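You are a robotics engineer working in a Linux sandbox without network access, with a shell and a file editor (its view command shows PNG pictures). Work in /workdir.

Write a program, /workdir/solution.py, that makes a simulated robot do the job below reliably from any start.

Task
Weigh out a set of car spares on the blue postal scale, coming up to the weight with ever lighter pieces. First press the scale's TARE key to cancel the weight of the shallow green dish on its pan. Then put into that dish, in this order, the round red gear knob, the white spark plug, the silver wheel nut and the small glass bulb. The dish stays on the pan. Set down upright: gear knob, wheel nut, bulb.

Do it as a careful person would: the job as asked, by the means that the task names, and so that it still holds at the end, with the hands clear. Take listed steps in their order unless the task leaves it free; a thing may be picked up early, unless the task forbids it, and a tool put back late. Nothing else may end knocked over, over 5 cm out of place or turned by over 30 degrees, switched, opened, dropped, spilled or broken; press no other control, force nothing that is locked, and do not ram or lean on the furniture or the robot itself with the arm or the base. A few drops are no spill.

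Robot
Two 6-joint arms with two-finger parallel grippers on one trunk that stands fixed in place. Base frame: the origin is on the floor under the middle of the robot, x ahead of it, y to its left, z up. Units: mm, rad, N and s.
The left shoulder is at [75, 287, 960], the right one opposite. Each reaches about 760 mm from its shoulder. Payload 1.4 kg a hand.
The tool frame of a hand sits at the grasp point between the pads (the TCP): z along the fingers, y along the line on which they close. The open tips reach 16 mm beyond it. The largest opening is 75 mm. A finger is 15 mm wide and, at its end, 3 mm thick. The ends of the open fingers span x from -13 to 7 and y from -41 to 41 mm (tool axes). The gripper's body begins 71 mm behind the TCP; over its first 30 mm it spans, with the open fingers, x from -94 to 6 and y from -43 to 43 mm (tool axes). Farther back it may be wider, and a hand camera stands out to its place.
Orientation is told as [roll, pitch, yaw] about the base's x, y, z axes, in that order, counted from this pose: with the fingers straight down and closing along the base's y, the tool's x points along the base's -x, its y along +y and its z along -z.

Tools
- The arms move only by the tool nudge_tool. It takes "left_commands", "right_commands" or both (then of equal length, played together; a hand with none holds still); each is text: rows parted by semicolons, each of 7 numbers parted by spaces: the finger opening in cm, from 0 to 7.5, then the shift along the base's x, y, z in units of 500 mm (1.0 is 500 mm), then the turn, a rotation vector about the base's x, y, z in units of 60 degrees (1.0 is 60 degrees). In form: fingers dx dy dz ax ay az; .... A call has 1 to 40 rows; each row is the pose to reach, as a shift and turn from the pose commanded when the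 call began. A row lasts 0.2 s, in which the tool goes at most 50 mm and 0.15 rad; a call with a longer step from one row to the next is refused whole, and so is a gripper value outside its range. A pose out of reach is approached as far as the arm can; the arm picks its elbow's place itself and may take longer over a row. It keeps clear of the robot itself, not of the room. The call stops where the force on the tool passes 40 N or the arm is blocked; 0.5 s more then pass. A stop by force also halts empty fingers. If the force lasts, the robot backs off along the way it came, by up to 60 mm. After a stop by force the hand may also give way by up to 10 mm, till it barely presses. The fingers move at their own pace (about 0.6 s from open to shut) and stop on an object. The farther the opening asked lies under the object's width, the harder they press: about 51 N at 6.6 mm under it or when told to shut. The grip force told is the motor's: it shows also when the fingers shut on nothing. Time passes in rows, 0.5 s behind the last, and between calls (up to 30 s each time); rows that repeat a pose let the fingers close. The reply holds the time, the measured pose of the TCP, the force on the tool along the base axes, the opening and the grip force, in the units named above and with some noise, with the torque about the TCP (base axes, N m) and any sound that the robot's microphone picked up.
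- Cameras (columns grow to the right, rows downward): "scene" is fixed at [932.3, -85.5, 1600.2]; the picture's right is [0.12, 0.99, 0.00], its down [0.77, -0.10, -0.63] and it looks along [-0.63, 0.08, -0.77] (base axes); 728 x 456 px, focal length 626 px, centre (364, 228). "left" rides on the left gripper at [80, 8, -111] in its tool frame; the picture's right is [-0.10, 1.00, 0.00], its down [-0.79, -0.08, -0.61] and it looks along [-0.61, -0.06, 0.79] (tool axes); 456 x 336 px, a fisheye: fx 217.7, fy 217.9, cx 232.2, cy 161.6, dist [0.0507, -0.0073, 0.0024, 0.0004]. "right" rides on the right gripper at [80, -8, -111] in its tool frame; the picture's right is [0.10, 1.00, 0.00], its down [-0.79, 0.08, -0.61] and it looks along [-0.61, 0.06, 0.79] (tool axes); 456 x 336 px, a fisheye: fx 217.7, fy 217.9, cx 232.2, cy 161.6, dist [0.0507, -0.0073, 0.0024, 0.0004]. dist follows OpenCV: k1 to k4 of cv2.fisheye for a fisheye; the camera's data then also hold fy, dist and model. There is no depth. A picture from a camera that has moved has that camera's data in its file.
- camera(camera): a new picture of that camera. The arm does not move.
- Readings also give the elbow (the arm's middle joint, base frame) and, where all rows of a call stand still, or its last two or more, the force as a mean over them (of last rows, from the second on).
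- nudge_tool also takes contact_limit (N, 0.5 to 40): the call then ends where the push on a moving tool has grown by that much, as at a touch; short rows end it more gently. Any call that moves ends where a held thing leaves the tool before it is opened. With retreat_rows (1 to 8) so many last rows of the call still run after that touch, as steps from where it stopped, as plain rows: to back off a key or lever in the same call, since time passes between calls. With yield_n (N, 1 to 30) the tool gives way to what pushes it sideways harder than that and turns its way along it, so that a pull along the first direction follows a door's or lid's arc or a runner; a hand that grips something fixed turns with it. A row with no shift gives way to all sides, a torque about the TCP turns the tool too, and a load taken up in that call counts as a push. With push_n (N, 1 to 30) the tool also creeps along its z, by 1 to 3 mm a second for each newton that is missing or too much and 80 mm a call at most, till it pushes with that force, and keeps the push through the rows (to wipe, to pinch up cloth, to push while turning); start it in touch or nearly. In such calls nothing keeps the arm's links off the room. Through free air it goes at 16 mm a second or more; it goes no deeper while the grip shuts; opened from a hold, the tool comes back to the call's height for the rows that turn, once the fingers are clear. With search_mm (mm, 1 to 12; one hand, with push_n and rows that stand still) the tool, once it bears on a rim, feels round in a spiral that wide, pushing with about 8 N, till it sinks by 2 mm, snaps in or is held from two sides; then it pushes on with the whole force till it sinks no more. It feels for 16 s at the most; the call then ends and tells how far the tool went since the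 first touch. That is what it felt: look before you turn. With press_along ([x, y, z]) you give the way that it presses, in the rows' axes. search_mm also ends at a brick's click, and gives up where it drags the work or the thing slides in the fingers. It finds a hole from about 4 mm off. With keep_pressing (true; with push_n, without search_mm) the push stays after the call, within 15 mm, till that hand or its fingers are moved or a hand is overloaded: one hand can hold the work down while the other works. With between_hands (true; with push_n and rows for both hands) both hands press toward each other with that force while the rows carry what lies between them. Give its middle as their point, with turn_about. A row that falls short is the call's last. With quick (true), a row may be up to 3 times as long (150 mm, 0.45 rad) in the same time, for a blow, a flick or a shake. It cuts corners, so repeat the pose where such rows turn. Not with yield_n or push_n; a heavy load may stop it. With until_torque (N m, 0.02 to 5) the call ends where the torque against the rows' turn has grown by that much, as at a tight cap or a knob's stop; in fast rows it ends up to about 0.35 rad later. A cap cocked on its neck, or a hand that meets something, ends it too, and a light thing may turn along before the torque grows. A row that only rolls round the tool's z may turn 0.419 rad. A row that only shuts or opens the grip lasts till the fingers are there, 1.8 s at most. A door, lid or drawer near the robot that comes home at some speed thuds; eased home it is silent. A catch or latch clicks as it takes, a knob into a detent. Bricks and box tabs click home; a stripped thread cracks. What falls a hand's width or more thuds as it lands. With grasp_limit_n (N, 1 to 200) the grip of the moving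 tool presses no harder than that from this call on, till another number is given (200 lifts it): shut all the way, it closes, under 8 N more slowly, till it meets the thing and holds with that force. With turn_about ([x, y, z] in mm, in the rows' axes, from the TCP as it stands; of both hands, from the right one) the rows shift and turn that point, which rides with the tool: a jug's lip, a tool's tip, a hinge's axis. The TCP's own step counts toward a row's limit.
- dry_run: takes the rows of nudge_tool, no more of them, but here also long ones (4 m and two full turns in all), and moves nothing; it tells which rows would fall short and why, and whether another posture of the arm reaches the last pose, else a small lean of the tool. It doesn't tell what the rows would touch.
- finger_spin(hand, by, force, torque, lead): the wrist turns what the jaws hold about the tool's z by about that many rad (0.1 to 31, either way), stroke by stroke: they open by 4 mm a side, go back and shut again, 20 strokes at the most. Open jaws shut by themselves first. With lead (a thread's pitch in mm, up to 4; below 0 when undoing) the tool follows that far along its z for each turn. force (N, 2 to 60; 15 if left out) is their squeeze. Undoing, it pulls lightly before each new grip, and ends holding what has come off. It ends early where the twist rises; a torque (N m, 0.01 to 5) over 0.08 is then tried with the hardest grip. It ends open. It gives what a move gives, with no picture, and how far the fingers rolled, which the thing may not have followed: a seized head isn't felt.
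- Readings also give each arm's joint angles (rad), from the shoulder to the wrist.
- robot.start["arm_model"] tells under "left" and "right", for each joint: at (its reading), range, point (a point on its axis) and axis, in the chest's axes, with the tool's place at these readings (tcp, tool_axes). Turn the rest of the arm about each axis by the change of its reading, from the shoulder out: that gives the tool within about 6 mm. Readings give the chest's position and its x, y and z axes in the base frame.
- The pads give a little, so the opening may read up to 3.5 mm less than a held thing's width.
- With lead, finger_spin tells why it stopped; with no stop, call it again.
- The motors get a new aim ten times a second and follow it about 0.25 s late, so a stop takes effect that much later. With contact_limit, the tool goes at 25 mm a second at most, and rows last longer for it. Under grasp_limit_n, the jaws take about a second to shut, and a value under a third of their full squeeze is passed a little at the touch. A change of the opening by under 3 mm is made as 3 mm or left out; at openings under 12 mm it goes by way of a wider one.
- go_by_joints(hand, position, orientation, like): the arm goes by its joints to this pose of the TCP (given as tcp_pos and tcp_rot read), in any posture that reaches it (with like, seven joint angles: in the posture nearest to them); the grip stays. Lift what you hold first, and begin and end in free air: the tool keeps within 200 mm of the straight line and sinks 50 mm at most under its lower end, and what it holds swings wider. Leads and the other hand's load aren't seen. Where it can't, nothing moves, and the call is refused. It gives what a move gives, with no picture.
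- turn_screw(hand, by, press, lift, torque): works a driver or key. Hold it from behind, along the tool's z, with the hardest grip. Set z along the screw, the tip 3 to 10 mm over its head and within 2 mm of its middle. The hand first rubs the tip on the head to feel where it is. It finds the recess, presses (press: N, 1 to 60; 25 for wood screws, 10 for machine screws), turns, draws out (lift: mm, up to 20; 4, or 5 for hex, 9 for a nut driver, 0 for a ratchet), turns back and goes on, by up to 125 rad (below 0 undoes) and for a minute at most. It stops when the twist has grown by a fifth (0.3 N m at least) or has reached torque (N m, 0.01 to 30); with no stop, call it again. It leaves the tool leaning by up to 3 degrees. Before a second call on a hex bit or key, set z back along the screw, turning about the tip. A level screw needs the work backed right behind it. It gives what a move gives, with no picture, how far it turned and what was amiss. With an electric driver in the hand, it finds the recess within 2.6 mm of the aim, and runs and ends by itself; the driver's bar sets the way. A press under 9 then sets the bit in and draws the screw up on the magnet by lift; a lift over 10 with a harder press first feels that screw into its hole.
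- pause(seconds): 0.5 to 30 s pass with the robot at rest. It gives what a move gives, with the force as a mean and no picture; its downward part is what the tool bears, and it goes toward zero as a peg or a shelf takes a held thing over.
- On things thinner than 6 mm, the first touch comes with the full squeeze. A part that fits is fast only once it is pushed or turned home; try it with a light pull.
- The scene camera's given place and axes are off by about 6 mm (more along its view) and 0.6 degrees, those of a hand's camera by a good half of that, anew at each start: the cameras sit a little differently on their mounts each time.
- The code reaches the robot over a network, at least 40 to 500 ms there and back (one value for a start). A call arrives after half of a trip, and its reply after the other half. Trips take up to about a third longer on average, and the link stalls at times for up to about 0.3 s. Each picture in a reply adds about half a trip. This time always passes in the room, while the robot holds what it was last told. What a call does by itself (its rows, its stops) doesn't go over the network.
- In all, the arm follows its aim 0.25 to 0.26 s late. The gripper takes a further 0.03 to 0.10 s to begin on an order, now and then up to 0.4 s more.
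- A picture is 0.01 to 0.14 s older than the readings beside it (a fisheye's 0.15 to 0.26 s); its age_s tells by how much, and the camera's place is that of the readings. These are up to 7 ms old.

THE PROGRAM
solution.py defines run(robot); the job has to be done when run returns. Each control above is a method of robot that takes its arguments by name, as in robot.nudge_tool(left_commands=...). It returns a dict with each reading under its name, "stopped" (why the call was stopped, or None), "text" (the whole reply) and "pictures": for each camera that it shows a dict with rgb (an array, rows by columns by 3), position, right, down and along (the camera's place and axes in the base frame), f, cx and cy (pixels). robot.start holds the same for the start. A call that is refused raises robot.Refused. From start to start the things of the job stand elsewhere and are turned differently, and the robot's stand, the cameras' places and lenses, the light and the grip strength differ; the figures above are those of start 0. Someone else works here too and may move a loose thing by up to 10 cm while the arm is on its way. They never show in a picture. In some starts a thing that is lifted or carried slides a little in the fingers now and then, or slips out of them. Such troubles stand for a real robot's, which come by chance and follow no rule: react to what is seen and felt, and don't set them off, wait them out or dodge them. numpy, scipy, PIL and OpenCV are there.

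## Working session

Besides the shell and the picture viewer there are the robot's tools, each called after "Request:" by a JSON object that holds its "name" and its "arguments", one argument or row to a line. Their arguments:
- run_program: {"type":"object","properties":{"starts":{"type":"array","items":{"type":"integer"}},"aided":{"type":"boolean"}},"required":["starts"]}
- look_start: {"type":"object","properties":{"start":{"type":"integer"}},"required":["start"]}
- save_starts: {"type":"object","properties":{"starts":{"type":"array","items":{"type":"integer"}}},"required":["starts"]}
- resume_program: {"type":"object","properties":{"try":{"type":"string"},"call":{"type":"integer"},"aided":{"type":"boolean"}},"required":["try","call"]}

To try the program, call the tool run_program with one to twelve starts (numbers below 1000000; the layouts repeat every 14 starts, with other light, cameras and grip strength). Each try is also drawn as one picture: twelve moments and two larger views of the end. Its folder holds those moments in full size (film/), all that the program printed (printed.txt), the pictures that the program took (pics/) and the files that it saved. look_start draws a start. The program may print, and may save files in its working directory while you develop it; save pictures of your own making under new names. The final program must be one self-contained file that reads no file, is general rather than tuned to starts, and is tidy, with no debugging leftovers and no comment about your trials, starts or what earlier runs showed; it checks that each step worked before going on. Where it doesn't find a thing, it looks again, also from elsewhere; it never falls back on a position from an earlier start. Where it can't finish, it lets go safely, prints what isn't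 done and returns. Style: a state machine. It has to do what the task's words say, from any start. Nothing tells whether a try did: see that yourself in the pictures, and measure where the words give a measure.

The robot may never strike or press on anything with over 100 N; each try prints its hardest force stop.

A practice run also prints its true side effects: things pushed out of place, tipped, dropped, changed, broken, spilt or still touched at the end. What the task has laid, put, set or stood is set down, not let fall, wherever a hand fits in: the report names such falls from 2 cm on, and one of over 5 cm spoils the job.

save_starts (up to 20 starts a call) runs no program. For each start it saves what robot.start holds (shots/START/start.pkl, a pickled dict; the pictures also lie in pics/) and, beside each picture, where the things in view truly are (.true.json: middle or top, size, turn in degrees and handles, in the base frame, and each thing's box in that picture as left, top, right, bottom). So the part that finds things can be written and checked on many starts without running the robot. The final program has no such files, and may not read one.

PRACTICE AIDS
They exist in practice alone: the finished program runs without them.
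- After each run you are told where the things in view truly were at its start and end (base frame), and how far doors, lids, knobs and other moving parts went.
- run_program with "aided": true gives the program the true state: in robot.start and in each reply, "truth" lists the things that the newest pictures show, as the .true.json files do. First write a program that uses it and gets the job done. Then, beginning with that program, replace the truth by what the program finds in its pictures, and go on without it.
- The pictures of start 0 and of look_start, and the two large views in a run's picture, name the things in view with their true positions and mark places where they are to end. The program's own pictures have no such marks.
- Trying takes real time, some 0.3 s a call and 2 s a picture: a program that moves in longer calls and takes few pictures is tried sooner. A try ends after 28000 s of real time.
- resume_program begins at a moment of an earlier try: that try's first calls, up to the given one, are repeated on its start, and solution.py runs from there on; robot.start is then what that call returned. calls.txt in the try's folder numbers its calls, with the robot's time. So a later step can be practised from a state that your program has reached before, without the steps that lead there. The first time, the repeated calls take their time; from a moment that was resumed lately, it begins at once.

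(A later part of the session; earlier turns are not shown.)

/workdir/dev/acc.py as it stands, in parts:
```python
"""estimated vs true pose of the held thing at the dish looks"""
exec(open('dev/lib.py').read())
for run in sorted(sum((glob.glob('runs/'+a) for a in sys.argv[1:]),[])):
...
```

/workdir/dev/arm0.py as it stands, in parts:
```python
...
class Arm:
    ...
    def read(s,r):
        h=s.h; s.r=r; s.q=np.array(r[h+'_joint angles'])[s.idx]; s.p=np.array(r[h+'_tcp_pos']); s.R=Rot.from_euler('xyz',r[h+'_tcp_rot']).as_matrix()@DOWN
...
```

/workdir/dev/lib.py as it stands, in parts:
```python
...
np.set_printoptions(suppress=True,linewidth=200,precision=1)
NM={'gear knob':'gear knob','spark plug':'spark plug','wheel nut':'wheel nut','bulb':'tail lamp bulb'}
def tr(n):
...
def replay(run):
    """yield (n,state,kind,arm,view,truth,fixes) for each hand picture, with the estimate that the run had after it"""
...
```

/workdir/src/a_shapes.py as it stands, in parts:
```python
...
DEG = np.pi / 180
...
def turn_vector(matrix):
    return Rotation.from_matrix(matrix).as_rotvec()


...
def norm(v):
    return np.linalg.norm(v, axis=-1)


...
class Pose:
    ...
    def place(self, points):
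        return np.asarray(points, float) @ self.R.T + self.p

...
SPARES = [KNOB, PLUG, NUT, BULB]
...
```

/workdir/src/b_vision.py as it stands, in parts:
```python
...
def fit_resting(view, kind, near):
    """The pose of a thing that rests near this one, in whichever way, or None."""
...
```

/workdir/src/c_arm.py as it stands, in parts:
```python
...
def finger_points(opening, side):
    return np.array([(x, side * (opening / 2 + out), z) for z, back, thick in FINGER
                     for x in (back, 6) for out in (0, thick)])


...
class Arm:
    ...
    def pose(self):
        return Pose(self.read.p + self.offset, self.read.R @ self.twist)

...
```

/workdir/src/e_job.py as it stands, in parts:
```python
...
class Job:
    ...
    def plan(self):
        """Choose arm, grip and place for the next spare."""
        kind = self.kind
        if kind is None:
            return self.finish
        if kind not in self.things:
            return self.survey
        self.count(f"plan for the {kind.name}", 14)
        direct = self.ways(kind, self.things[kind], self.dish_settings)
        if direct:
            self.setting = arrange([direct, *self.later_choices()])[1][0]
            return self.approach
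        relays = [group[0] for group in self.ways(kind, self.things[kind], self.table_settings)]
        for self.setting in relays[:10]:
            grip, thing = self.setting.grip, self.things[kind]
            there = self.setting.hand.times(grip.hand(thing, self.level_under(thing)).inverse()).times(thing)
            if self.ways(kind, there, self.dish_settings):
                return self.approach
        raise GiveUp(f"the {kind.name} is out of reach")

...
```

View /workdir/pics/m.png

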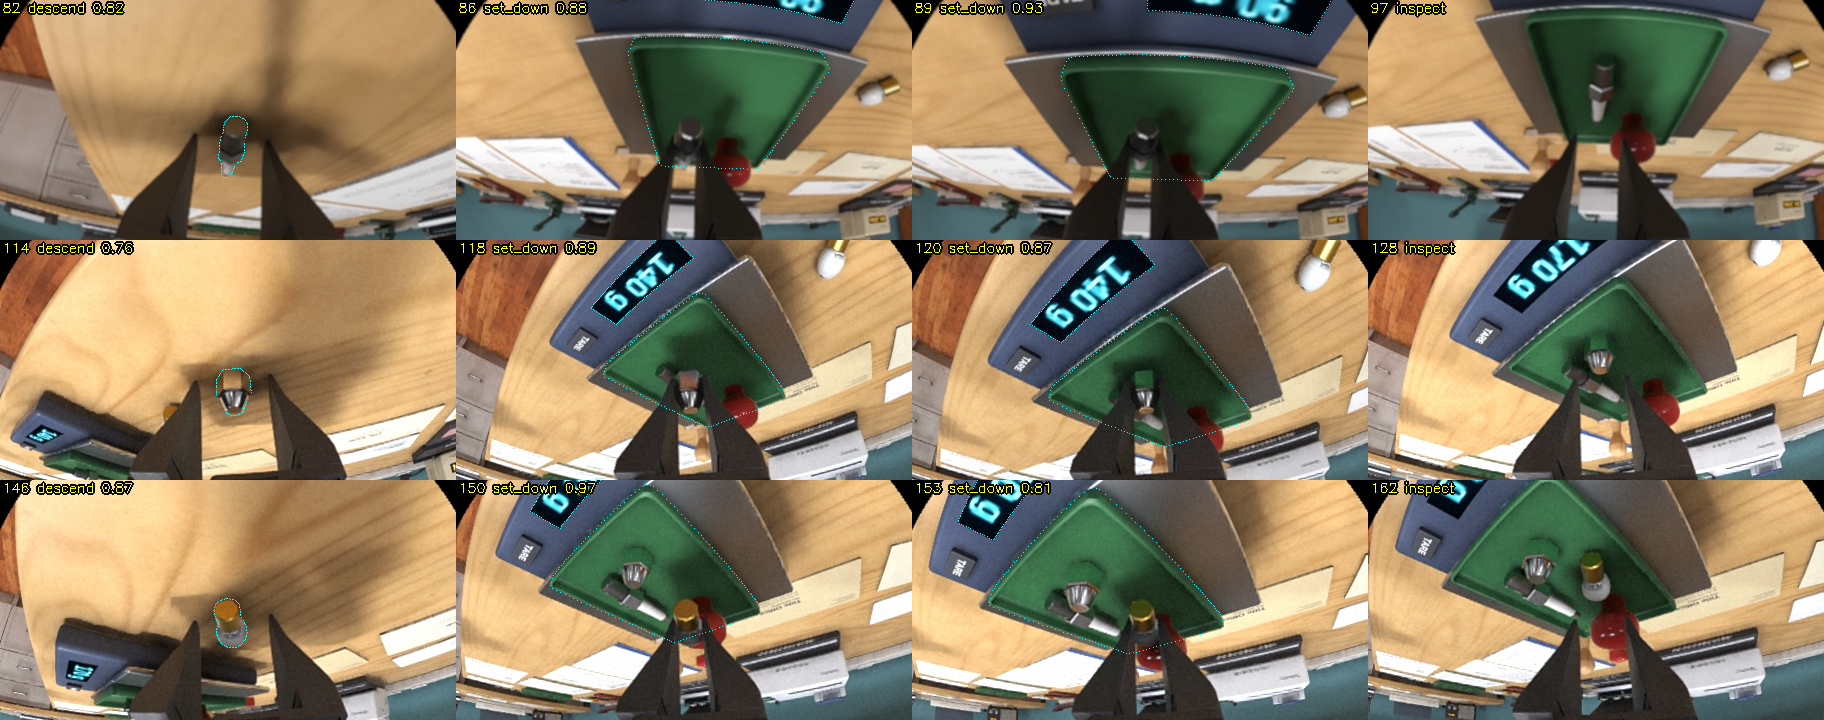

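```bash
cd /workdir && cat > dev/acc2.py <<'E'
exec(open('dev/lib.py').read())
import builtins
def print(*a): pass
K={k.name:k for k in SPARES}
for run in sorted(sum((glob.glob('runs/'+a) for a in sys.argv[1:]),[])):
    for n,st,kind,a,v,T,fx in replay(run):
        if st in('approach','descend') and fx and not fx[-1]['dish'] and kind!='gear knob':
            P=Pose(*fx[-1]['pose']); s=fit_resting(v,K[kind],P)
            tips=np.vstack([finger_points(a.width, side)[:8] for side in (-1, 1)])
            if s: builtins.print(run[5:],n,kind[-4:],'range+ %.1f dz %.1f'%(norm(s.p-v.pose.p)-norm(P.p-v.pose.p),s.p[2]-P.p[2]),'tipz %.1f offz %.1f'%(a.pose.place(tips)[:,2].min()-780,a.offset[2]),'tw',turn_vector(a.twist)/DEG,'mount',a.mount.p)
E
OMP_NUM_THREADS=1 python3 dev/acc2.py '014*'
```

```text
014_start3 39 plug range+ -2.2 dz 1.5 tipz 77.0 offz -2.4 tw [0.1 0.2 2.1] mount [  83.9  -10.7 -113.7]
014_start3 41 plug range+ -6.6 dz 3.0 tipz 29.9 offz -2.0 tw [-0.3 -0.3  2.3] mount [  83.9  -10.7 -113.7]
014_start3 49 plug range+ -0.1 dz -0.1 tipz 0.4 offz -2.3 tw [-0.3 -0.1  2.2] mount [  83.9  -10.7 -113.7]
014_start3 68  nut range+ -2.2 dz 1.8 tipz 86.5 offz 1.2 tw [0.4 1.3 0. ] mount [  83.1    8.6 -110.2]
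014_start3 70  nut range+ -2.2 dz 1.8 tipz 84.0 offz 0.1 tw [0.3 1.3 0.1] mount [  83.     8.6 -110.1]
014_start3 72  nut range+ -3.3 dz 2.2 tipz 23.3 offz -0.2 tw [0.2 1.4 0.1] mount [  83.     8.6 -110.2]
014_start3 77  nut range+ 2.9 dz -1.7 tipz 0.3 offz -2.1 tw [0.4 1.4 0.1] mount [  83.     8.6 -110.2]
014_start3 95 bulb range+ 1.8 dz -1.5 tipz 91.4 offz 3.4 tw [ 1.   0.8 -0.2] mount [  83.1    8.6 -110.3]
014_start3 97 bulb range+ 3.1 dz -1.7 tipz 21.5 offz 2.3 tw [ 1.4  0.7 -0.4] mount [  83.1    8.6 -110.2]
014_start3 103 bulb range+ 10.2 dz -4.3 tipz 0.3 offz -0.6 tw [ 1.2  0.6 -0.2] mount [  83.1    8.6 -110.2]
014_start5 40 plug range+ 6.0 dz -4.4 tipz 92.3 offz -5.7 tw [ 1.6  2.8 -0.9] mount [  79.9   -6.8 -108.8]
014_start5 42 plug range+ 3.2 dz -1.8 tipz 29.4 offz -2.1 tw [ 2.   2.7 -1.2] mount [  79.9   -6.8 -108.8]
014_start5 50 plug range+ 5.7 dz -2.4 tipz -0.0 offz -3.5 tw [ 1.8  2.6 -1. ] mount [  79.9   -6.8 -108.8]
014_start5 58 plug range+ 3.9 dz -3.0 tipz 85.3 offz -2.7 tw [ 2.   2.5 -1.1] mount [  79.9   -6.8 -108.8]
014_start5 60 plug range+ -2.3 dz 0.8 tipz 22.6 offz -2.6 tw [ 2.   2.4 -1.1] mount [  79.9   -6.8 -108.8]
014_start5 63 plug range+ -2.1 dz 1.8 tipz 88.7 offz -4.1 tw [ 1.9  2.3 -0.5] mount [  79.9   -6.8 -108.8]
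014_start5 65 plug range+ 3.2 dz -1.7 tipz 27.3 offz -3.3 tw [ 2.6  1.9 -0.5] mount [  79.9   -6.8 -108.8]
014_start5 73 plug range+ -0.1 dz 0.1 tipz 0.2 offz -4.0 tw [ 2.3  2.  -0.3] mount [  79.9   -6.8 -108.8]
014_start5 82 plug range+ 7.2 dz -3.1 tipz 0.0 offz -3.9 tw [ 2.3  1.8 -0.4] mount [  79.9   -6.8 -108.8]
014_start5 102  nut range+ -2.2 dz 1.7 tipz 78.3 offz 7.6 tw [ 0.3 -1.6  2.5] mount [  81.9    8.3 -111.6]
014_start5 104  nut range+ -3.3 dz 2.0 tipz 20.2 offz 5.0 tw [ 0.5 -1.7  2.5] mount [  81.9    8.3 -111.5]
014_start5 109  nut range+ 4.2 dz -2.6 tipz 0.7 offz 1.9 tw [ 0.3 -1.4  2.4] mount [  81.9    8.3 -111.5]
014_start5 114  nut range+ 7.4 dz -4.1 tipz 0.5 offz 1.4 tw [ 0.4 -1.5  2.5] mount [  81.9    8.3 -111.5]
014_start5 130 bulb range+ -7.8 dz 5.5 tipz 86.4 offz 4.2 tw [ 0.7 -1.7  2.5] mount [  81.9    8.4 -111.5]
014_start5 132 bulb range+ -0.1 dz 0.1 tipz 26.0 offz 4.1 tw [ 0.7 -1.7  2.5] mount [  81.9    8.3 -111.5]
014_start5 138 bulb range+ 2.7 dz -1.4 tipz 0.6 offz 2.0 tw [ 0.5 -1.4  2.4] mount [  81.9    8.3 -111.5]
014_start5 146 bulb range+ 4.3 dz -1.8 tipz 0.6 offz 1.9 tw [ 0.8 -1.7  2.8] mount [  81.9    8.3 -111.5]
```

```bash
cd /workdir && wc -l src/*.py dev/*.py && cat src/a_shapes.py
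```

```text
   196 src/a_shapes.py
   445 src/b_vision.py
   263 src/c_arm.py
   217 src/d_plan.py
   420 src/e_job.py
    17 dev/acc.py
    10 dev/acc2.py
    57 dev/arm0.py
    57 dev/arm1.py
    72 dev/ba.py
    67 dev/ba2.py
    19 dev/bl.py
    12 dev/calls.py
    22 dev/cam.py
    21 dev/fing.py
    73 dev/fit0.py
    49 dev/hook.py
    29 dev/kin.py
    26 dev/lead.py
    28 dev/lead2.py
    48 dev/lib.py
    19 dev/mont.py
    13 dev/moves.py
    61 dev/nut2.py
    10 dev/ov.py
     9 dev/pl.py
    20 dev/pl2.py
    20 dev/pnp.py
    30 dev/reg.py
    36 dev/reg2.py
    22 dev/reg3.py
    10 dev/reg4.py
    22 dev/show.py
    15 dev/st.py
     3 dev/stack.py
     6 dev/t1.py
    39 dev/t2.py
    27 dev/t3.py
    41 dev/t4.py
    16 dev/t_nut.py
    18 dev/t_nut2.py
    11 dev/t_plan.py
    10 dev/t_red.py
    29 dev/t_scene.py
    18 dev/t_spot.py
    25 dev/t_survey.py
    13 dev/tips.py
    30 dev/tips2.py
    13 dev/zoom.py
  2734 total
"""Tare the postal scale, then set knob, plug, nut and bulb into the dish on its pan.

Units are mm, rad and N. A thing's own z is its axis; lying things have it level.
"""
from dataclasses import dataclass

import cv2
import numpy as np
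from scipy.spatial.transform import Rotation

DEG = np.pi / 180
UP = np.array([0.0, 0.0, 1.0])
TOOL_DOWN = np.diag([-1.0, 1.0, -1.0])
TABLE = 780.0


# ---------------------------------------------------------------- geometry

def turn(vector):
    return Rotation.from_rotvec(vector).as_matrix()


def turn_vector(matrix):
    return Rotation.from_matrix(matrix).as_rotvec()


def turn_about(axis, angle):
    return turn(np.multiply.outer(angle, axis))


def attitude(yaw, tilt=0.0):
    """Axes of a thing whose own z is tilted from the vertical toward yaw."""
    return turn_about(UP, yaw) @ turn_about([0.0, 1.0, 0.0], tilt)


def tool_axes(heading, lean):
    """Axes of a hand whose fingers lean from straight down toward heading."""
    return attitude(heading, -np.asarray(lean)) @ TOOL_DOWN


def norm(v):
    return np.linalg.norm(v, axis=-1)


def unit(v):
    return v / (norm(v)[..., None] + 1e-12)


def bearing(v):
    return np.arctan2(v[..., 1], v[..., 0])


def wrap(angle):
    return (angle + np.pi) % (2 * np.pi) - np.pi


def ramp(value, zero, one):
    return np.clip((value - zero) / (one - zero), 0, 1)


def grid(*axes):
    """All combinations of the values, as one flat array for each axis."""
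    return [a.ravel() for a in np.meshgrid(*axes, indexing="ij")]


def lathe(profile, sides=20):
    angles = np.arange(sides) * 2 * np.pi / sides
    return np.array([[r * np.cos(a), r * np.sin(a), z] for z, r in profile for a in angles])


def slab(x, y, half_x, half_y, heights, corner=0.5):
    points = []
    for quarter, (sx, sy) in enumerate(((1, 1), (-1, 1), (-1, -1), (1, -1))):
        for a in np.linspace(quarter, quarter + 1, 4) * np.pi / 2:
            points += [[x + sx * (half_x - corner) + corner * np.cos(a),
                        y + sy * (half_y - corner) + corner * np.sin(a), z] for z in heights]
    return np.array(points)


def around(z, radius, degrees):
    return np.array([radius * np.cos(degrees * DEG), radius * np.sin(degrees * DEG), z])


def ring(z, radius, sides, slope=0.0):
    """The edges round a body at one height: their ends, and the normals of both faces."""
    step = 360 // sides
    return [(around(z, radius, a), around(z, radius, a + step), around(0, 1, a + step / 2),
             around(slope, 1, a + step / 2)) for a in range(0, 360, step)]


def ribs(low, high, sides):
    """Likewise the edges along a body, between two (z, radius) pairs."""
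    step, slope = 360 // sides, (low[1] - high[1]) / (high[0] - low[0])
    return [(around(*low, a), around(*high, a), around(slope, 1, a - step / 2),
             around(slope, 1, a + step / 2)) for a in range(0, 360, step)]


def dashes(edges):
    """The edges, cut into short lengths."""
    cut = []
    for start, end, *normals in edges:
        marks = np.linspace(start, end, round(norm(end - start) / 1.5) + 1)
        cut += [(a, b, *normals) for a, b in zip(marks, marks[1:])]
    return np.reshape(cut, (-1, 4, 3)).transpose(1, 0, 2)


@dataclass(eq=False)
class Pose:
    p: np.ndarray
    R: np.ndarray

    def place(self, points):
        return np.asarray(points, float) @ self.R.T + self.p

    def local(self, points):
        return (np.asarray(points, float) - self.p) @ self.R

    def times(self, other):
        return Pose(self.place(other.p), self.R @ other.R)

    def inverse(self):
        return Pose(-self.p @ self.R, self.R.T)

    def shifted(self, shift):
        return Pose(self.p + shift, self.R)


# ---------------------------------------------------------------- the things

@dataclass(eq=False)
class Kind:
    """A spare part, measured from the point at which it is gripped."""
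    name: str
    pieces: list      # (colour, convex point set) for fitting its outline
    creases: list     # the edges that show within the outline
    probes: list      # (z, radius, colour) of the cross-sections that tell it from others
    ends: tuple       # z of its two ends
    balls: list       # (z, radius) of spheres that enclose it
    rests: list       # (tilt, height) of the ways it rests; the first is the right way up
    width: float      # between the pads
    force: float      # of the grip

    @property
    def points(self):
        return np.vstack([points for _, points in self.pieces])

    def spheres(self, pose):
        """Rows of x, y, z and radius."""
        z, radius = np.transpose(self.balls)
        return np.c_[pose.place(np.outer(z, UP)), radius]

    def tilt_error(self, axes):
        """By how much things with these axes are off the right way up."""
        return np.abs(np.arccos(np.clip(axes[..., 2], -1, 1)) - self.rests[0][0])


KNOB = Kind(
    "gear knob",
    [("red", lathe([(-30, 10.2), (-12, 10.6)])),
     ("red", lathe([(-17, 11.5), (-8, 19.6), (-4, 20.9), (0, 21.4), (4, 21), (8, 19.6),
                    (12, 16.4), (15, 10.8), (17, 4.5), (18, 0.5)], 28))],
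    [], [], (-30, 18), [(-22, 12), (-1, 22)], [(0, 30), (68 * DEG, 21.4)], 43, 20)
PLUG = Kind(
    "spark plug",
    [("pale", lathe([(-52.5, 2.7), (-42.5, 2.7)])), ("pale", lathe([(-42.5, 4.5), (-7.5, 6)])),
     ("pale", lathe([(-7.5, 9), (7.5, 9)], 6)), ("pale", lathe([(7.5, 6.5), (29.5, 6.5)]))],
    ribs((-7.5, 9), (7.5, 9), 6) + ring(-7.5, 9, 6) + ring(7.5, 9, 6) + ring(29.5, 6.5, 12)
    + ring(-42.5, 4.5, 12),
    [(-37, 4.7, "white"), (-25, 5.2, "white"), (-13, 5.8, "white"), (0, 9, "metal"),
     (14, 6.5, "metal"), (24, 6.5, "metal")],
    (-52.5, 29.5), [(-47, 6), (-33, 6), (-17, 7), (0, 9), (12, 8), (23, 8)],
    [(90 * DEG, 9)], 15.6, 20)
NUT = Kind(
    "wheel nut",
    [("metal", lathe([(-9, 11.5), (5.4, 11.5)], 6)), ("metal", lathe([(5.4, 11.5), (7, 10.3)], 6)),
     ("metal", lathe([(7, 9), (17, 5.4)]))],
    ribs((-9, 11.5), (5.4, 11.5), 6) + ring(-9, 11.5, 6, -99) + ring(5.4, 11.5, 6, 0.6)
    + ring(7, 10.3, 6, 0.5) + ribs((8.5, 8.5), (16, 5.8), 12) + ring(17, 5.4, 12, 99),
    [(8, 11.5, "metal"), (14, 9, "metal")],
    (-9, 17), [(0, 12), (9, 9)], [(0, 9), (90 * DEG, 10)], 20, 15)
BULB = Kind(
    "bulb",
    [("brass", lathe([(-28, 7.3), (-11, 7.3)])),
     ("pale", lathe([(-11, 5), (-9, 7), (-7, 8.3), (-4, 9.6), (-1, 10.2), (3, 10.2), (7, 9.5),
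                     (11, 7.9), (14, 5.8), (16.5, 3.2), (18, 0.5)]))],
    ring(-28, 7.3, 12) + ring(-11, 7.3, 12),
    [(-24, 7.3, "brass"), (-16, 7.3, "brass"), (-2, 10, "pale"), (9, 9, "pale")],
    (-28, 18), [(-21, 9), (-4, 11), (8, 10.5)], [(90 * DEG, 10.5)], 20, 8)
SPARES = [KNOB, PLUG, NUT, BULB]

# The scale, from the middle of the dish's floor, with x pointing away from its keys.
DISH_FLOOR = TABLE + 39
DISH_INSIDE = np.array([79.0, 54.0])
DISH = ("green", slab(0, 0, 84.8, 59.9, (-3, 9), 4.3))
DISPLAY = ("dark", slab(-115.6, 25.4, 13.1, 43.1, (-15,)))
TARE_KEY = np.array([-114.5, -55.0, -8.0])
```

```bash
cd /workdir && cat src/b_vision.py
```

```text
# ---------------------------------------------------------------- pictures

def sample(image, pixels):
    """Values of an image at fractional pixels; zero outside it."""
    flat = np.clip(pixels, -9, 9999).reshape(-1, 2).astype(np.float32)
    rows = np.resize(flat, (len(flat) // 1024 + 1, 1024, 2))
    values = cv2.remap(image, rows, None, cv2.INTER_LINEAR)
    return values.reshape(-1, *image.shape[2:])[:len(flat)].reshape(
        *pixels.shape[:-1], *image.shape[2:])


def colour_maps(rgb):
    """How much each pixel looks like each material, from 0 to 1."""
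    smooth = cv2.GaussianBlur(rgb, (0, 0), 0.6) + 5
    red, green, blue = np.log(smooth).transpose(2, 0, 1)
    a, b = red - green, green - blue
    woody = (a > 0.1) & (a < 0.36) & (b > 0.2) & (b < 0.55) & (red > 4.5)
    wood_a, wood_b = (np.median(a[woody]), np.median(b[woody])) if woody.any() else (0.23, 0.36)
    warmth = (a + b) / (wood_a + wood_b)
    wood_light = np.percentile(green[woody], 40) if woody.any() else 5.0
    dent = cv2.morphologyEx(red, cv2.MORPH_BLACKHAT, np.ones((7, 7), np.uint8))
    maps = {
        "green": ramp(-a, 0.06, 0.2) * ramp(b, -0.02, 0.08),
        "red": ramp(a - b, 0.12, 0.35) * ramp(a, 0.4, 0.7),
        "brass": ramp(b - wood_b, 0.15, 0.45) * ramp(a - b, 0.0, -0.2),
        "dark": ramp(red - wood_light, -0.9, -1.7),
        "lit": ramp(blue - red, 0.08, 0.2) * ramp(green - wood_light, -0.5, -0.1),
    }
    maps["pale"] = ramp(warmth, 0.75, 0.45) * (1 - maps["green"])
    maps["white"] = maps["pale"] * ramp(blue - wood_light, -1.0, -0.5)
    maps["metal"] = np.maximum(maps["pale"], ramp(dent, 0.25, 0.7)) * (1 - maps["red"])
    maps["ground"] = np.maximum(maps["green"], ramp(warmth, 0.4, 0.7) * ramp(a - wood_a, 0.3, 0.17)
                                * ramp(b - wood_b, 0.4, 0.2))
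    return {name: m.astype(np.float32) for name, m in maps.items()}


class View:
    """A picture, with its camera's pose and lens."""

    def __init__(self, picture):
        self.rgb = picture["rgb"].astype(np.float32)
        axes = np.array([picture["right"], picture["down"], picture["along"]]).T
        self.pose = Pose(np.array(picture["position"], float),
                         Rotation.from_matrix(axes).as_matrix())
        self.focal = np.array([picture["f"], picture.get("fy", picture["f"])])
        self.centre = np.array([picture["cx"], picture["cy"]])
        self.fisheye = None
        self.free = np.zeros(self.rgb.shape[:2], np.float32)
        self.free[2:-2, 2:-2] = 1
        if picture.get("model") == "fisheye":
            self.fisheye = [*picture["dist"][::-1], 1.0]
            rows, columns = np.indices(self.free.shape)
            self.free[np.hypot(columns - self.centre[0], rows - self.centre[1]) > 225] = 0
        self.maps = colour_maps(self.rgb)

    def project(self, points, camera=None):
        seen = (camera or self.pose).local(points)
        if self.fisheye is None:
            return seen[..., :2] / np.maximum(seen[..., 2:], 1) * self.focal + self.centre
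        angle = np.arctan2(norm(seen[..., :2]), seen[..., 2])
        radius = angle * np.polyval(self.fisheye, angle ** 2)
        return unit(seen[..., :2]) * radius[..., None] * self.focal + self.centre

    def rays(self, pixels):
        flat = (np.asarray(pixels, float) - self.centre) / self.focal
        radius = norm(flat)
        angle = np.arctan(radius)
        for _ in range(0 if self.fisheye is None else 8):
            angle = radius / np.polyval(self.fisheye, angle ** 2)
        seen = np.concatenate([unit(flat) * np.sin(angle)[..., None], np.cos(angle)[..., None]], -1)
        return seen @ self.pose.R.T

    def on_level(self, pixels, height):
        rays = self.rays(pixels)
        return self.pose.p + rays * (height - self.pose.p[2]) / np.minimum(rays[..., 2:], -0.02)

    def look_up(self, colour, points):
        return sample(self.maps[colour], self.project(points))

    def visible(self, points):
        return sample(self.free, self.project(points)) > 0.9

    def cover(self, points, margin=2):
        """Mask of the pixels that a convex body hides."""
        mask = np.zeros(self.free.shape, np.uint8)
        corners = np.clip(self.project(points), -2000, 2000).round().astype(np.int32)
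        cv2.fillConvexPoly(mask, cv2.convexHull(corners), 1)
        return cv2.dilate(mask, np.ones((2 * margin + 1,) * 2, np.uint8)) > 0


# ---------------------------------------------------------------- finding things

def likeness(view, kind, centres, axes):
    """How well a kind of thing, at each centre and axis, explains the picture (0 to 1)."""
    distance = norm(centres - view.pose.p)[:, None]
    ray = (centres - view.pose.p) / distance
    across = unit(np.cross(axes, ray) + 1e-6)
    along = np.cross(ray, across)
    end_on = np.abs(np.sum(axes * ray, -1))[:, None]
    margin = 2.5 + 2 * distance / view.focal[0]
    inside, outside = [], []
    for z, radius, colour in kind.probes:
        middle = centres + z * axes
        inside.append(np.mean([view.look_up(colour, middle + k * radius * across)
                               for k in (-0.25, 0, 0.25)], 0))
        outside += [middle + k * (radius + margin) * across for k in (-1, 1)]
    for sign, end in zip((-1, 1), kind.ends):
        bulge = np.max([sign * z * np.sqrt(1 - end_on ** 2) + r for z, r in kind.balls], 0)
        outside.append(centres + sign * (bulge + margin) * along)
    outside = np.array(outside)
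    clear = np.where(view.visible(outside), view.look_up("ground", outside), 0.6)
    inside = np.array(inside)
    return (0.7 * inside.mean(0) + 0.3 * inside.min(0)) * clear.mean(0) ** 2


def search(view, kind, level, allowed):
    """The likeliest pose of a thing that rests on a level the right way up, and its likeness."""
    if kind is KNOB:
        return search_knob(view, level, allowed)
    tilt, height = kind.rests[0]
    z_key, _, colour = min(kind.probes, key=lambda probe: abs(probe[0] - (kind is NUT) * 14))
    step = 1 if view.fisheye is None else 2
    pixels = np.argwhere((view.maps[colour] * view.free)[::step, ::step] > 0.5)[:, ::-1] * step
    spots = view.on_level(pixels, level + height + z_key * np.cos(tilt))
    spots = spots[allowed(spots)]
    spots = spots[np.unique((spots[:, :2] // 2) @ [4096, 1], return_index=True)[1]]
    if len(spots):
        around = spots[:, None] + 26 * attitude(np.arange(8) * np.pi / 4)[:, :, 0]
        spots = spots[view.look_up("ground", around).mean(1) > 0.3]
    if not len(spots):
        return None, 0.0
    index, yaws = grid(np.arange(len(spots)), np.arange(0, 360 if tilt else 1, 7.5) * DEG)
    axes = attitude(yaws, tilt)[:, :, 2]
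    centres = spots[index] - z_key * axes
    scores = likeness(view, kind, centres, axes) + 1e-6
    top = scores.argmax()
    alike = ramp(scores / scores[top], 0.85, 1) * (norm(centres - centres[top]) < 15) * (
        axes @ axes[top] > 0.5)
    return Pose(alike @ centres / alike.sum(), attitude(bearing(alike @ axes), tilt)), scores[top]


def search_knob(view, level, allowed):
    """The likeliest place of the knob's ball: a red patch of the size that suits this level."""
    red = cv2.morphologyEx((view.maps["red"] > 0.3).astype(np.uint8), cv2.MORPH_OPEN,
                           np.ones((3, 3), np.uint8))
    best = (None, 0.0)
    for contour in cv2.findContours(red, cv2.RETR_EXTERNAL, cv2.CHAIN_APPROX_NONE)[0]:
        if len(contour) > 30:
            patch = cv2.drawContours(np.zeros_like(red), [contour], 0, 1, cv2.FILLED)
            depth = cv2.distanceTransform(patch, cv2.DIST_L2, 5)
            pixel = np.argwhere(depth > 0.7 * depth.max()).mean(0)[::-1]
            distance = view.focal[0] * np.sqrt(1450 / patch.sum())
            ball = view.pose.p + view.rays(pixel) * distance
            score = 1 - abs(ball[2] - level - 27) / (30 + 0.35 * distance)
            if not view.fisheye:
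                ball = view.on_level(pixel, level + 27)
            if allowed(ball) and score > best[1]:
                best = (Pose(ball, np.eye(3)), score)
    return best


def search_dish(view, allowed):
    """A first guess of the dish's pose: the green patch that is most like its rim."""
    green = cv2.morphologyEx((view.maps["green"] > 0.5).astype(np.uint8), cv2.MORPH_OPEN,
                             np.ones((5, 5), np.uint8))
    best, least = None, 60.0
    for contour in cv2.findContours(green, cv2.RETR_EXTERNAL, cv2.CHAIN_APPROX_NONE)[0]:
        rim = view.on_level(contour[:, 0], DISH_FLOOR + 6)[:, :2].astype(np.float32)
        centre, size, angle = cv2.minAreaRect(rim)
        middle = np.array([*centre, DISH_FLOOR])
        misfit = abs(max(size) - 172) + abs(min(size) - 122)
        if misfit < least and allowed(middle):
            yaw = (angle + 90 * (size[1] > size[0])) * DEG
            yaw += np.pi * (abs(wrap(yaw - bearing(middle))) > np.pi / 2)
            best, least = Pose(middle, attitude(yaw)), misfit
    return best


# ---------------------------------------------------------------- fitting outlines

def outline(view, camera, pieces, pose):
    """Points on a body's outline (in its own frame), their outward pixel normals and pieces."""
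    middle = unit(np.vstack([pose.place(p) for _, p in pieces]).mean(0) - camera.p)
    facing = Pose(camera.p, attitude(bearing(middle), np.arccos(middle[2])))

    def flatten(points):
        seen = facing.local(pose.place(points))
        return (300 * seen[:, :2] / np.maximum(seen[:, 2:], 1)).astype(np.float32)

    loops = [p[cv2.convexHull(flatten(p), returnPoints=False)[:, 0]] for _, p in pieces]
    hulls = [flatten(loop) for loop in loops]
    found = []
    for k, loop in enumerate(loops):
        loop = np.vstack([loop, loop[:1]])
        pixels = view.project(pose.place(loop), camera)
        run = np.r_[0, np.cumsum(norm(np.diff(pixels, axis=0)) + 1e-6)]
        marks = np.arange(0.01, run[-1] - 0.02, max(1.5, run[-1] / 150))
        points, ahead = (np.stack([np.interp(at, run, column) for column in loop.T], 1)
                         for at in (marks, marks + 0.01))
        tangent = unit(view.project(pose.place(ahead), camera)
                       - view.project(pose.place(points), camera))
        bare = [all(cv2.pointPolygonTest(hull, point, True) < -1.5
                    for j, hull in enumerate(hulls) if j != k)
                for point in flatten(points).tolist()]
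        found.append(np.c_[points, tangent[:, 1], -tangent[:, 0], np.full(len(points), k)][bare])
    found = np.vstack(found)
    return found[:, :3], found[:, 3:5], found[:, 5].astype(int)


def find_edges(view, pixels, normals, colours, reach):
    """How far along each normal the body ends (px), and how clearly (0 to 1)."""
    offsets = np.arange(-reach - 3, reach + 3.1, 0.5)
    lines = pixels[:, None] + normals[:, None] * offsets[:, None]
    if reach > 2:
        body = np.zeros(lines.shape[:2], np.float32)
        for colour in set(colours):
            body[colours == colour] = sample(view.maps[colour], lines[colours == colour])
    else:
        rgb = sample(view.rgb, lines)
        behind = rgb[:, -3:].mean(1, keepdims=True)
        change = rgb - behind
        shade = np.sum(change * unit(behind), -1, keepdims=True)
        body = norm(change - 0.8 * shade * unit(behind)) / 30
    taps = np.arange(-5, 6) * 0.5
    kernel = -taps * np.exp(-taps ** 2 / 1.6)
    fall = cv2.filter2D(body, -1, kernel[None] / kernel[:5].sum())[:, 5:-5]
    favoured = fall[:, 1:-1] * (1 - 0.3 * (offsets[6:-6] / reach) ** 2)
    rows, peak = np.arange(len(fall)), favoured.argmax(1) + 1
    before, top, after = (fall[rows, peak + k] for k in (-1, 0, 1))
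    shift = 0.25 * (before - after) / np.minimum(before - 2 * top + after, -1e-6)
    shift = offsets[5:-5][peak] + np.clip(shift, -0.5, 0.5)
    near_edge = pixels[:, None] + normals[:, None] * (shift[:, None] + [-2, 0, 2])[..., None]
    valid = (sample(view.free, near_edge).min(1) > 0.9) & (np.abs(shift) < reach + 0.2)
    return shift, ramp(top, 0.1, 0.4) * valid


def fit_sighting(view, seen, poses, covariance, range_error):
    """Fit a state x, with this prior covariance, whose poses(x) are those of camera and body,
    to the pose at which the view shows the body. Returns the state and its covariance."""
    def misfit(x):
        camera, body = poses(x)
        shown = view.pose.times(camera.inverse()).times(body)
        stretch = norm(seen.p - view.pose.p) / norm(shown.p - view.pose.p) - 1
        return np.r_[(view.project(seen.p) - view.project(shown.p)) / 0.6, stretch / range_error,
                     turn_vector(seen.R @ shown.R.T)[2] / (2 * DEG)]

    state = np.zeros(len(covariance))
    for _ in range(3):
        slopes = np.transpose([misfit(state) - misfit(state + 1e-3 * e)
                               for e in np.eye(len(state))]) / 1e-3
        gain = covariance @ slopes.T @ np.linalg.inv(slopes @ covariance @ slopes.T + np.eye(4))
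        state = gain @ (misfit(state) + slopes @ state)
    return state, covariance - gain @ slopes @ covariance


def fit_outline(view, pieces, poses, covariance, reaches, start):
    """Likewise fit the state to the body's outline, seeking edges within ever fewer pixels.

    Also returns the share of the visible outline that was found.
    """
    size = len(covariance)
    spread = np.linalg.cholesky(covariance + 1e-12 * np.eye(size))
    colours = np.array([colour for colour, _ in pieces])
    state = np.linalg.solve(spread, start)

    def pixels_at(x, points):
        camera, body = poses(spread @ x)
        return view.project(body.place(points), camera)

    def pixel_slopes(points):
        return np.stack([pixels_at(state + 0.01 * e, points) - pixels_at(state, points)
                         for e in np.eye(size)], -1) / 0.01

    for reach in reaches:
        camera, body = poses(spread @ state)
        points, normals, piece = outline(view, camera, pieces, body)
        pixels = pixels_at(state, points)
        shift, clarity = find_edges(view, pixels, normals, colours[piece], reach)
        if clarity.sum() < 5:
            return np.zeros(size), covariance, 0.0
        # Blur makes each piece look a little fatter or thinner, which is fitted along.
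        slopes = np.c_[np.einsum("nk,nks->ns", normals, pixel_slopes(points)),
                       0.4 * np.eye(len(pieces))[piece]]
        prior = np.r_[state, np.zeros(len(pieces))]
        noise, step = max(0.35, reach / 5), np.zeros(len(prior))
        for leeway in (4, 3, 2, 2, 1.5, 1.5):
            misfit = shift - slopes @ step
            weight = clarity / (1 + (misfit / (leeway * noise)) ** 2) / noise ** 2
            weight *= min(1.0, 30 / clarity.sum())
            information = np.eye(len(prior)) + slopes.T @ (slopes * weight[:, None])
            step = np.linalg.solve(information, slopes.T @ (weight * shift) - prior)
        state += step[:size]
        in_view = sample(view.free, pixels) > 0.9
        share = np.sum(clarity * (np.abs(misfit) < 1)) / max(in_view.sum(), 0.2 * len(in_view))
    return spread @ state, spread @ np.linalg.inv(information)[:size, :size] @ spread.T, share


def refine(view, pieces, pose, spreads, reaches=(6, 4, 3, 2, 1.5, 1.5)):
    """Fit a body's pose, given how far it may shift and turn along and about each axis."""
    def poses(x):
        return view.pose, Pose(pose.p + x[:3], turn(x[3:]) @ pose.R)

    covariance = np.diag(np.square(spreads))
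    state, _, share = fit_outline(view, pieces, poses, covariance, reaches, np.zeros(6))
    return poses(state)[1], share


def fit_knob(view, ball, attitudes):
    """Fit the knob: first its ball, then the one of these attitudes that its neck bears out."""
    ball = refine(view, KNOB.pieces[1:], Pose(ball, np.eye(3)), [10, 10, 10, 0, 0, 0])[0].p
    neck = lathe([(z, radius) for z in (-28, -25, -22, -19) for radius in (4, 8)], 8)
    points = ball + neck @ attitudes.transpose(0, 2, 1)
    beside_ball = norm(np.cross(unit(points - view.pose.p), ball - view.pose.p)) > 23.5
    votes = np.sum((2 * view.look_up("red", points) - 1) * beside_ball * view.visible(points), 1)
    votes[0] += 9
    return refine(view, KNOB.pieces, Pose(ball, attitudes[votes.argmax()]), [10] * 3 + [0.05] * 3)


def edge_directions(view):
    """For each pixel: the doubled direction across its edge, scaled by the edge's clarity,
    and a credit where the pixel is hidden."""
    down, right = np.gradient(cv2.GaussianBlur(np.log(view.rgb + 20), (0, 0), 0.5), axis=(0, 1))
    tensor = np.dstack([part.mean(2) for part in (right ** 2 - down ** 2, 2 * right * down,
                                                  right ** 2 + down ** 2)])
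    tensor = cv2.GaussianBlur(tensor, (0, 0), 0.5)
    size = np.sqrt(tensor[..., 2]) + 1e-6
    scale = view.free / size / (cv2.dilate(size, np.ones((3, 3))) + 0.02)
    return np.dstack([tensor[..., :2] * scale[..., None], 0.25 * (1 - view.free)])


def match_edges(view, kind, poses, reach, step):
    """Slide each pose about in the picture; returns the one whose edges run most like the
    picture's, and how much so. This needs no colours, which shiny things take from all round."""
    directions = edge_directions(view)
    starts, ends, *faces = dashes(kind.creases)
    shifts = np.transpose(grid(*[np.arange(-reach, reach + 0.01, step)] * 2))
    best = (None, -1.0)
    for pose in poses:
        shown = np.any(np.sum((pose.local(view.pose.p) - starts) * faces, -1) > 0, 0)
        a, b = (view.project(pose.place(points[shown])) for points in (starts, ends))
        pixels, normals = (a + b) / 2, (b - a)[:, ::-1] * [1, -1]
        if kind is not NUT:
            rim, outward, _ = outline(view, view.pose, kind.pieces, pose)
            pixels = np.vstack([pixels, view.project(pose.place(rim))])
            normals = np.vstack([normals, 1.5 * outward])
        angle, weight = 2 * bearing(normals), norm(normals) / norm(normals).sum()
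        wanted = np.c_[np.cos(angle) * weight, np.sin(angle) * weight, weight]
        scores = np.einsum("snk,nk->s", sample(directions, pixels + shifts[:, None]), wanted)
        if scores.max() > best[1]:
            ray = view.rays(view.project(pose.p) + shifts[scores.argmax()])
            best = (Pose(view.pose.p + ray * norm(pose.p - view.pose.p), pose.R), scores.max())
    return best


def match_thing(view, kind, near, axis, angles):
    """Fit a plug, nut or bulb that is near a pose but for a turn about the axis."""
    def variants(pose, turns, stretches):
        return [Pose(view.pose.p + (pose.p - view.pose.p) * stretch, R @ pose.R)
                for stretch in stretches for R in turn_about(axis, np.array(turns) * DEG)]

    pixel = norm(near.p - view.pose.p) / view.focal[0]
    pose, _ = match_edges(view, kind, variants(near, angles, (0.9, 0.96, 1.02)), 9 / pixel, 1)
    pose, _ = match_edges(view, kind, variants(pose, (-6, -3, 0, 3, 6), (0.97, 1, 1.03)), 2, 0.5)
    return match_edges(view, kind, variants(pose, (-1.5, 0, 1.5), (0.98, 1, 1.02)), 1, 0.25)


def fit_resting(view, kind, near):
    """The pose of a thing that rests near this one, in whichever way, or None."""
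    if kind is KNOB:
        fallen = attitude(np.arange(0, 360, 5) * DEG, KNOB.rests[1][0])
        pose, share = fit_knob(view, near.p, np.r_[np.eye(3)[None], fallen])
        R = np.eye(3) if pose.R[2, 2] > 0.8 else attitude(bearing(pose.R[:, 2]), KNOB.rests[1][0])
        print("fit", round(share, 2))
        return Pose(pose.p, R) if share > 0.5 else None
    if kind is NUT:
        standing = near.R if near.R[2, 2] > 0.8 else np.eye(3)
        pose, score = match_thing(view, NUT, Pose(near.p, standing), UP, range(-24, 25, 12))
        lying = Pose(near.p, attitude(0.0, 90 * DEG) @ attitude(30 * DEG))
        other, rival = match_thing(view, NUT, lying, UP, range(0, 360, 15))
        print("rival", round(rival, 2))
        if rival > 1.05 * score:
            pose, score = other, rival
    else:
        pose, score = match_thing(view, kind, near, UP, range(-18, 19, 4))
    print("fit", round(score, 2))
    return pose if score > 0.3 else None


def fit_held(view, kind, near, hinge):
    """The pose of a thing in the fingers, which may have slid, and turned about the hinge."""
    if kind is KNOB:
        turns = turn_about(hinge, np.r_[0, -60:61:10] * DEG)
        pose, share = fit_knob(view, near.p, turns @ near.R)
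        print("held", round(share, 2))
        return pose if share > 0.4 else None
    pose, score = match_thing(view, kind, near, hinge, range(-36, 37, 9))
    print("held", round(score, 2))
    return pose if score > 0.3 else None


def find_fingertip(view, point):
    """The pixel at which a dark finger ends against a light ground near this point, or None."""
    corner = view.project(point).astype(int) - 16
    patch = view.rgb[corner[1]:corner[1] + 34, corner[0]:corner[0] + 32].max(2)
    patch = cv2.resize(patch, None, fx=4, fy=4, interpolation=cv2.INTER_CUBIC)
    dark, light = np.percentile(patch[-12:], 12), np.median(patch[:80])
    _, labels = cv2.connectedComponents((patch < (dark + light) / 2).astype(np.uint8))
    finger = np.bincount(labels[-1], labels[-1] > 0).argmax()
    rows, columns = np.nonzero(labels == finger)
    end, neck = rows < rows.min() + 8, rows < rows.min() + 24
    if not finger or light - dark < 50 or rows.min() < 8 or not 14 < np.ptp(columns[neck]) < 48:
        return None
    return corner + np.array([columns[end].mean(), rows.min() - 0.5]) / 4 - 0.375


def locate_dish(view):
    """The dish's pose by the scene camera, or None."""
    guess = search_dish(view, lambda p: 200 < p[0] < 800 and abs(p[1]) < 500)
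    if guess is None:
        return None
    dish, share = refine(view, [DISH], guess, [20, 20, 20, 0, 0, 0.1])
    return Pose(view.on_level(view.project(dish.p), DISH_FLOOR), dish.R) if share > 0.5 else None


def aim_at_green(view, dish):
    """The dish, swung about the camera onto the green patch that lies nearest to it."""
    expected = view.cover(dish.place(DISH[1]), 0) & (view.free > 0)
    _, patches = cv2.connectedComponents((view.maps["green"] > 0.5).astype(np.uint8))
    nearby = patches[view.cover(dish.place(DISH[1]), 30) & (view.free > 0)]
    if not nearby.any() or not expected.any():
        return dish
    green = (patches == np.bincount(nearby, nearby > 0).argmax()) & (view.free > 0)
    swing = turn(np.cross(*(unit(view.rays(np.argwhere(mask)[:, ::-1]).mean(0))
                            for mask in (expected, green))))
    return Pose(view.pose.p + swing @ (dish.p - view.pose.p), swing @ dish.R)


def read_display(view, dish):
    """How long the lit text on the display is (mm), or None if the display is hidden."""
    x, y = np.meshgrid(np.arange(-125.0, -108), np.arange(-16.0, 68))
    points = dish.place(np.stack([x, y, np.full(x.shape, -15)], -1))
    lit = np.flatnonzero(view.look_up("lit", points).max(1) > 0.5)
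    return int(np.ptp(lit)) if len(lit) and view.visible(points).mean() > 0.9 else None
```

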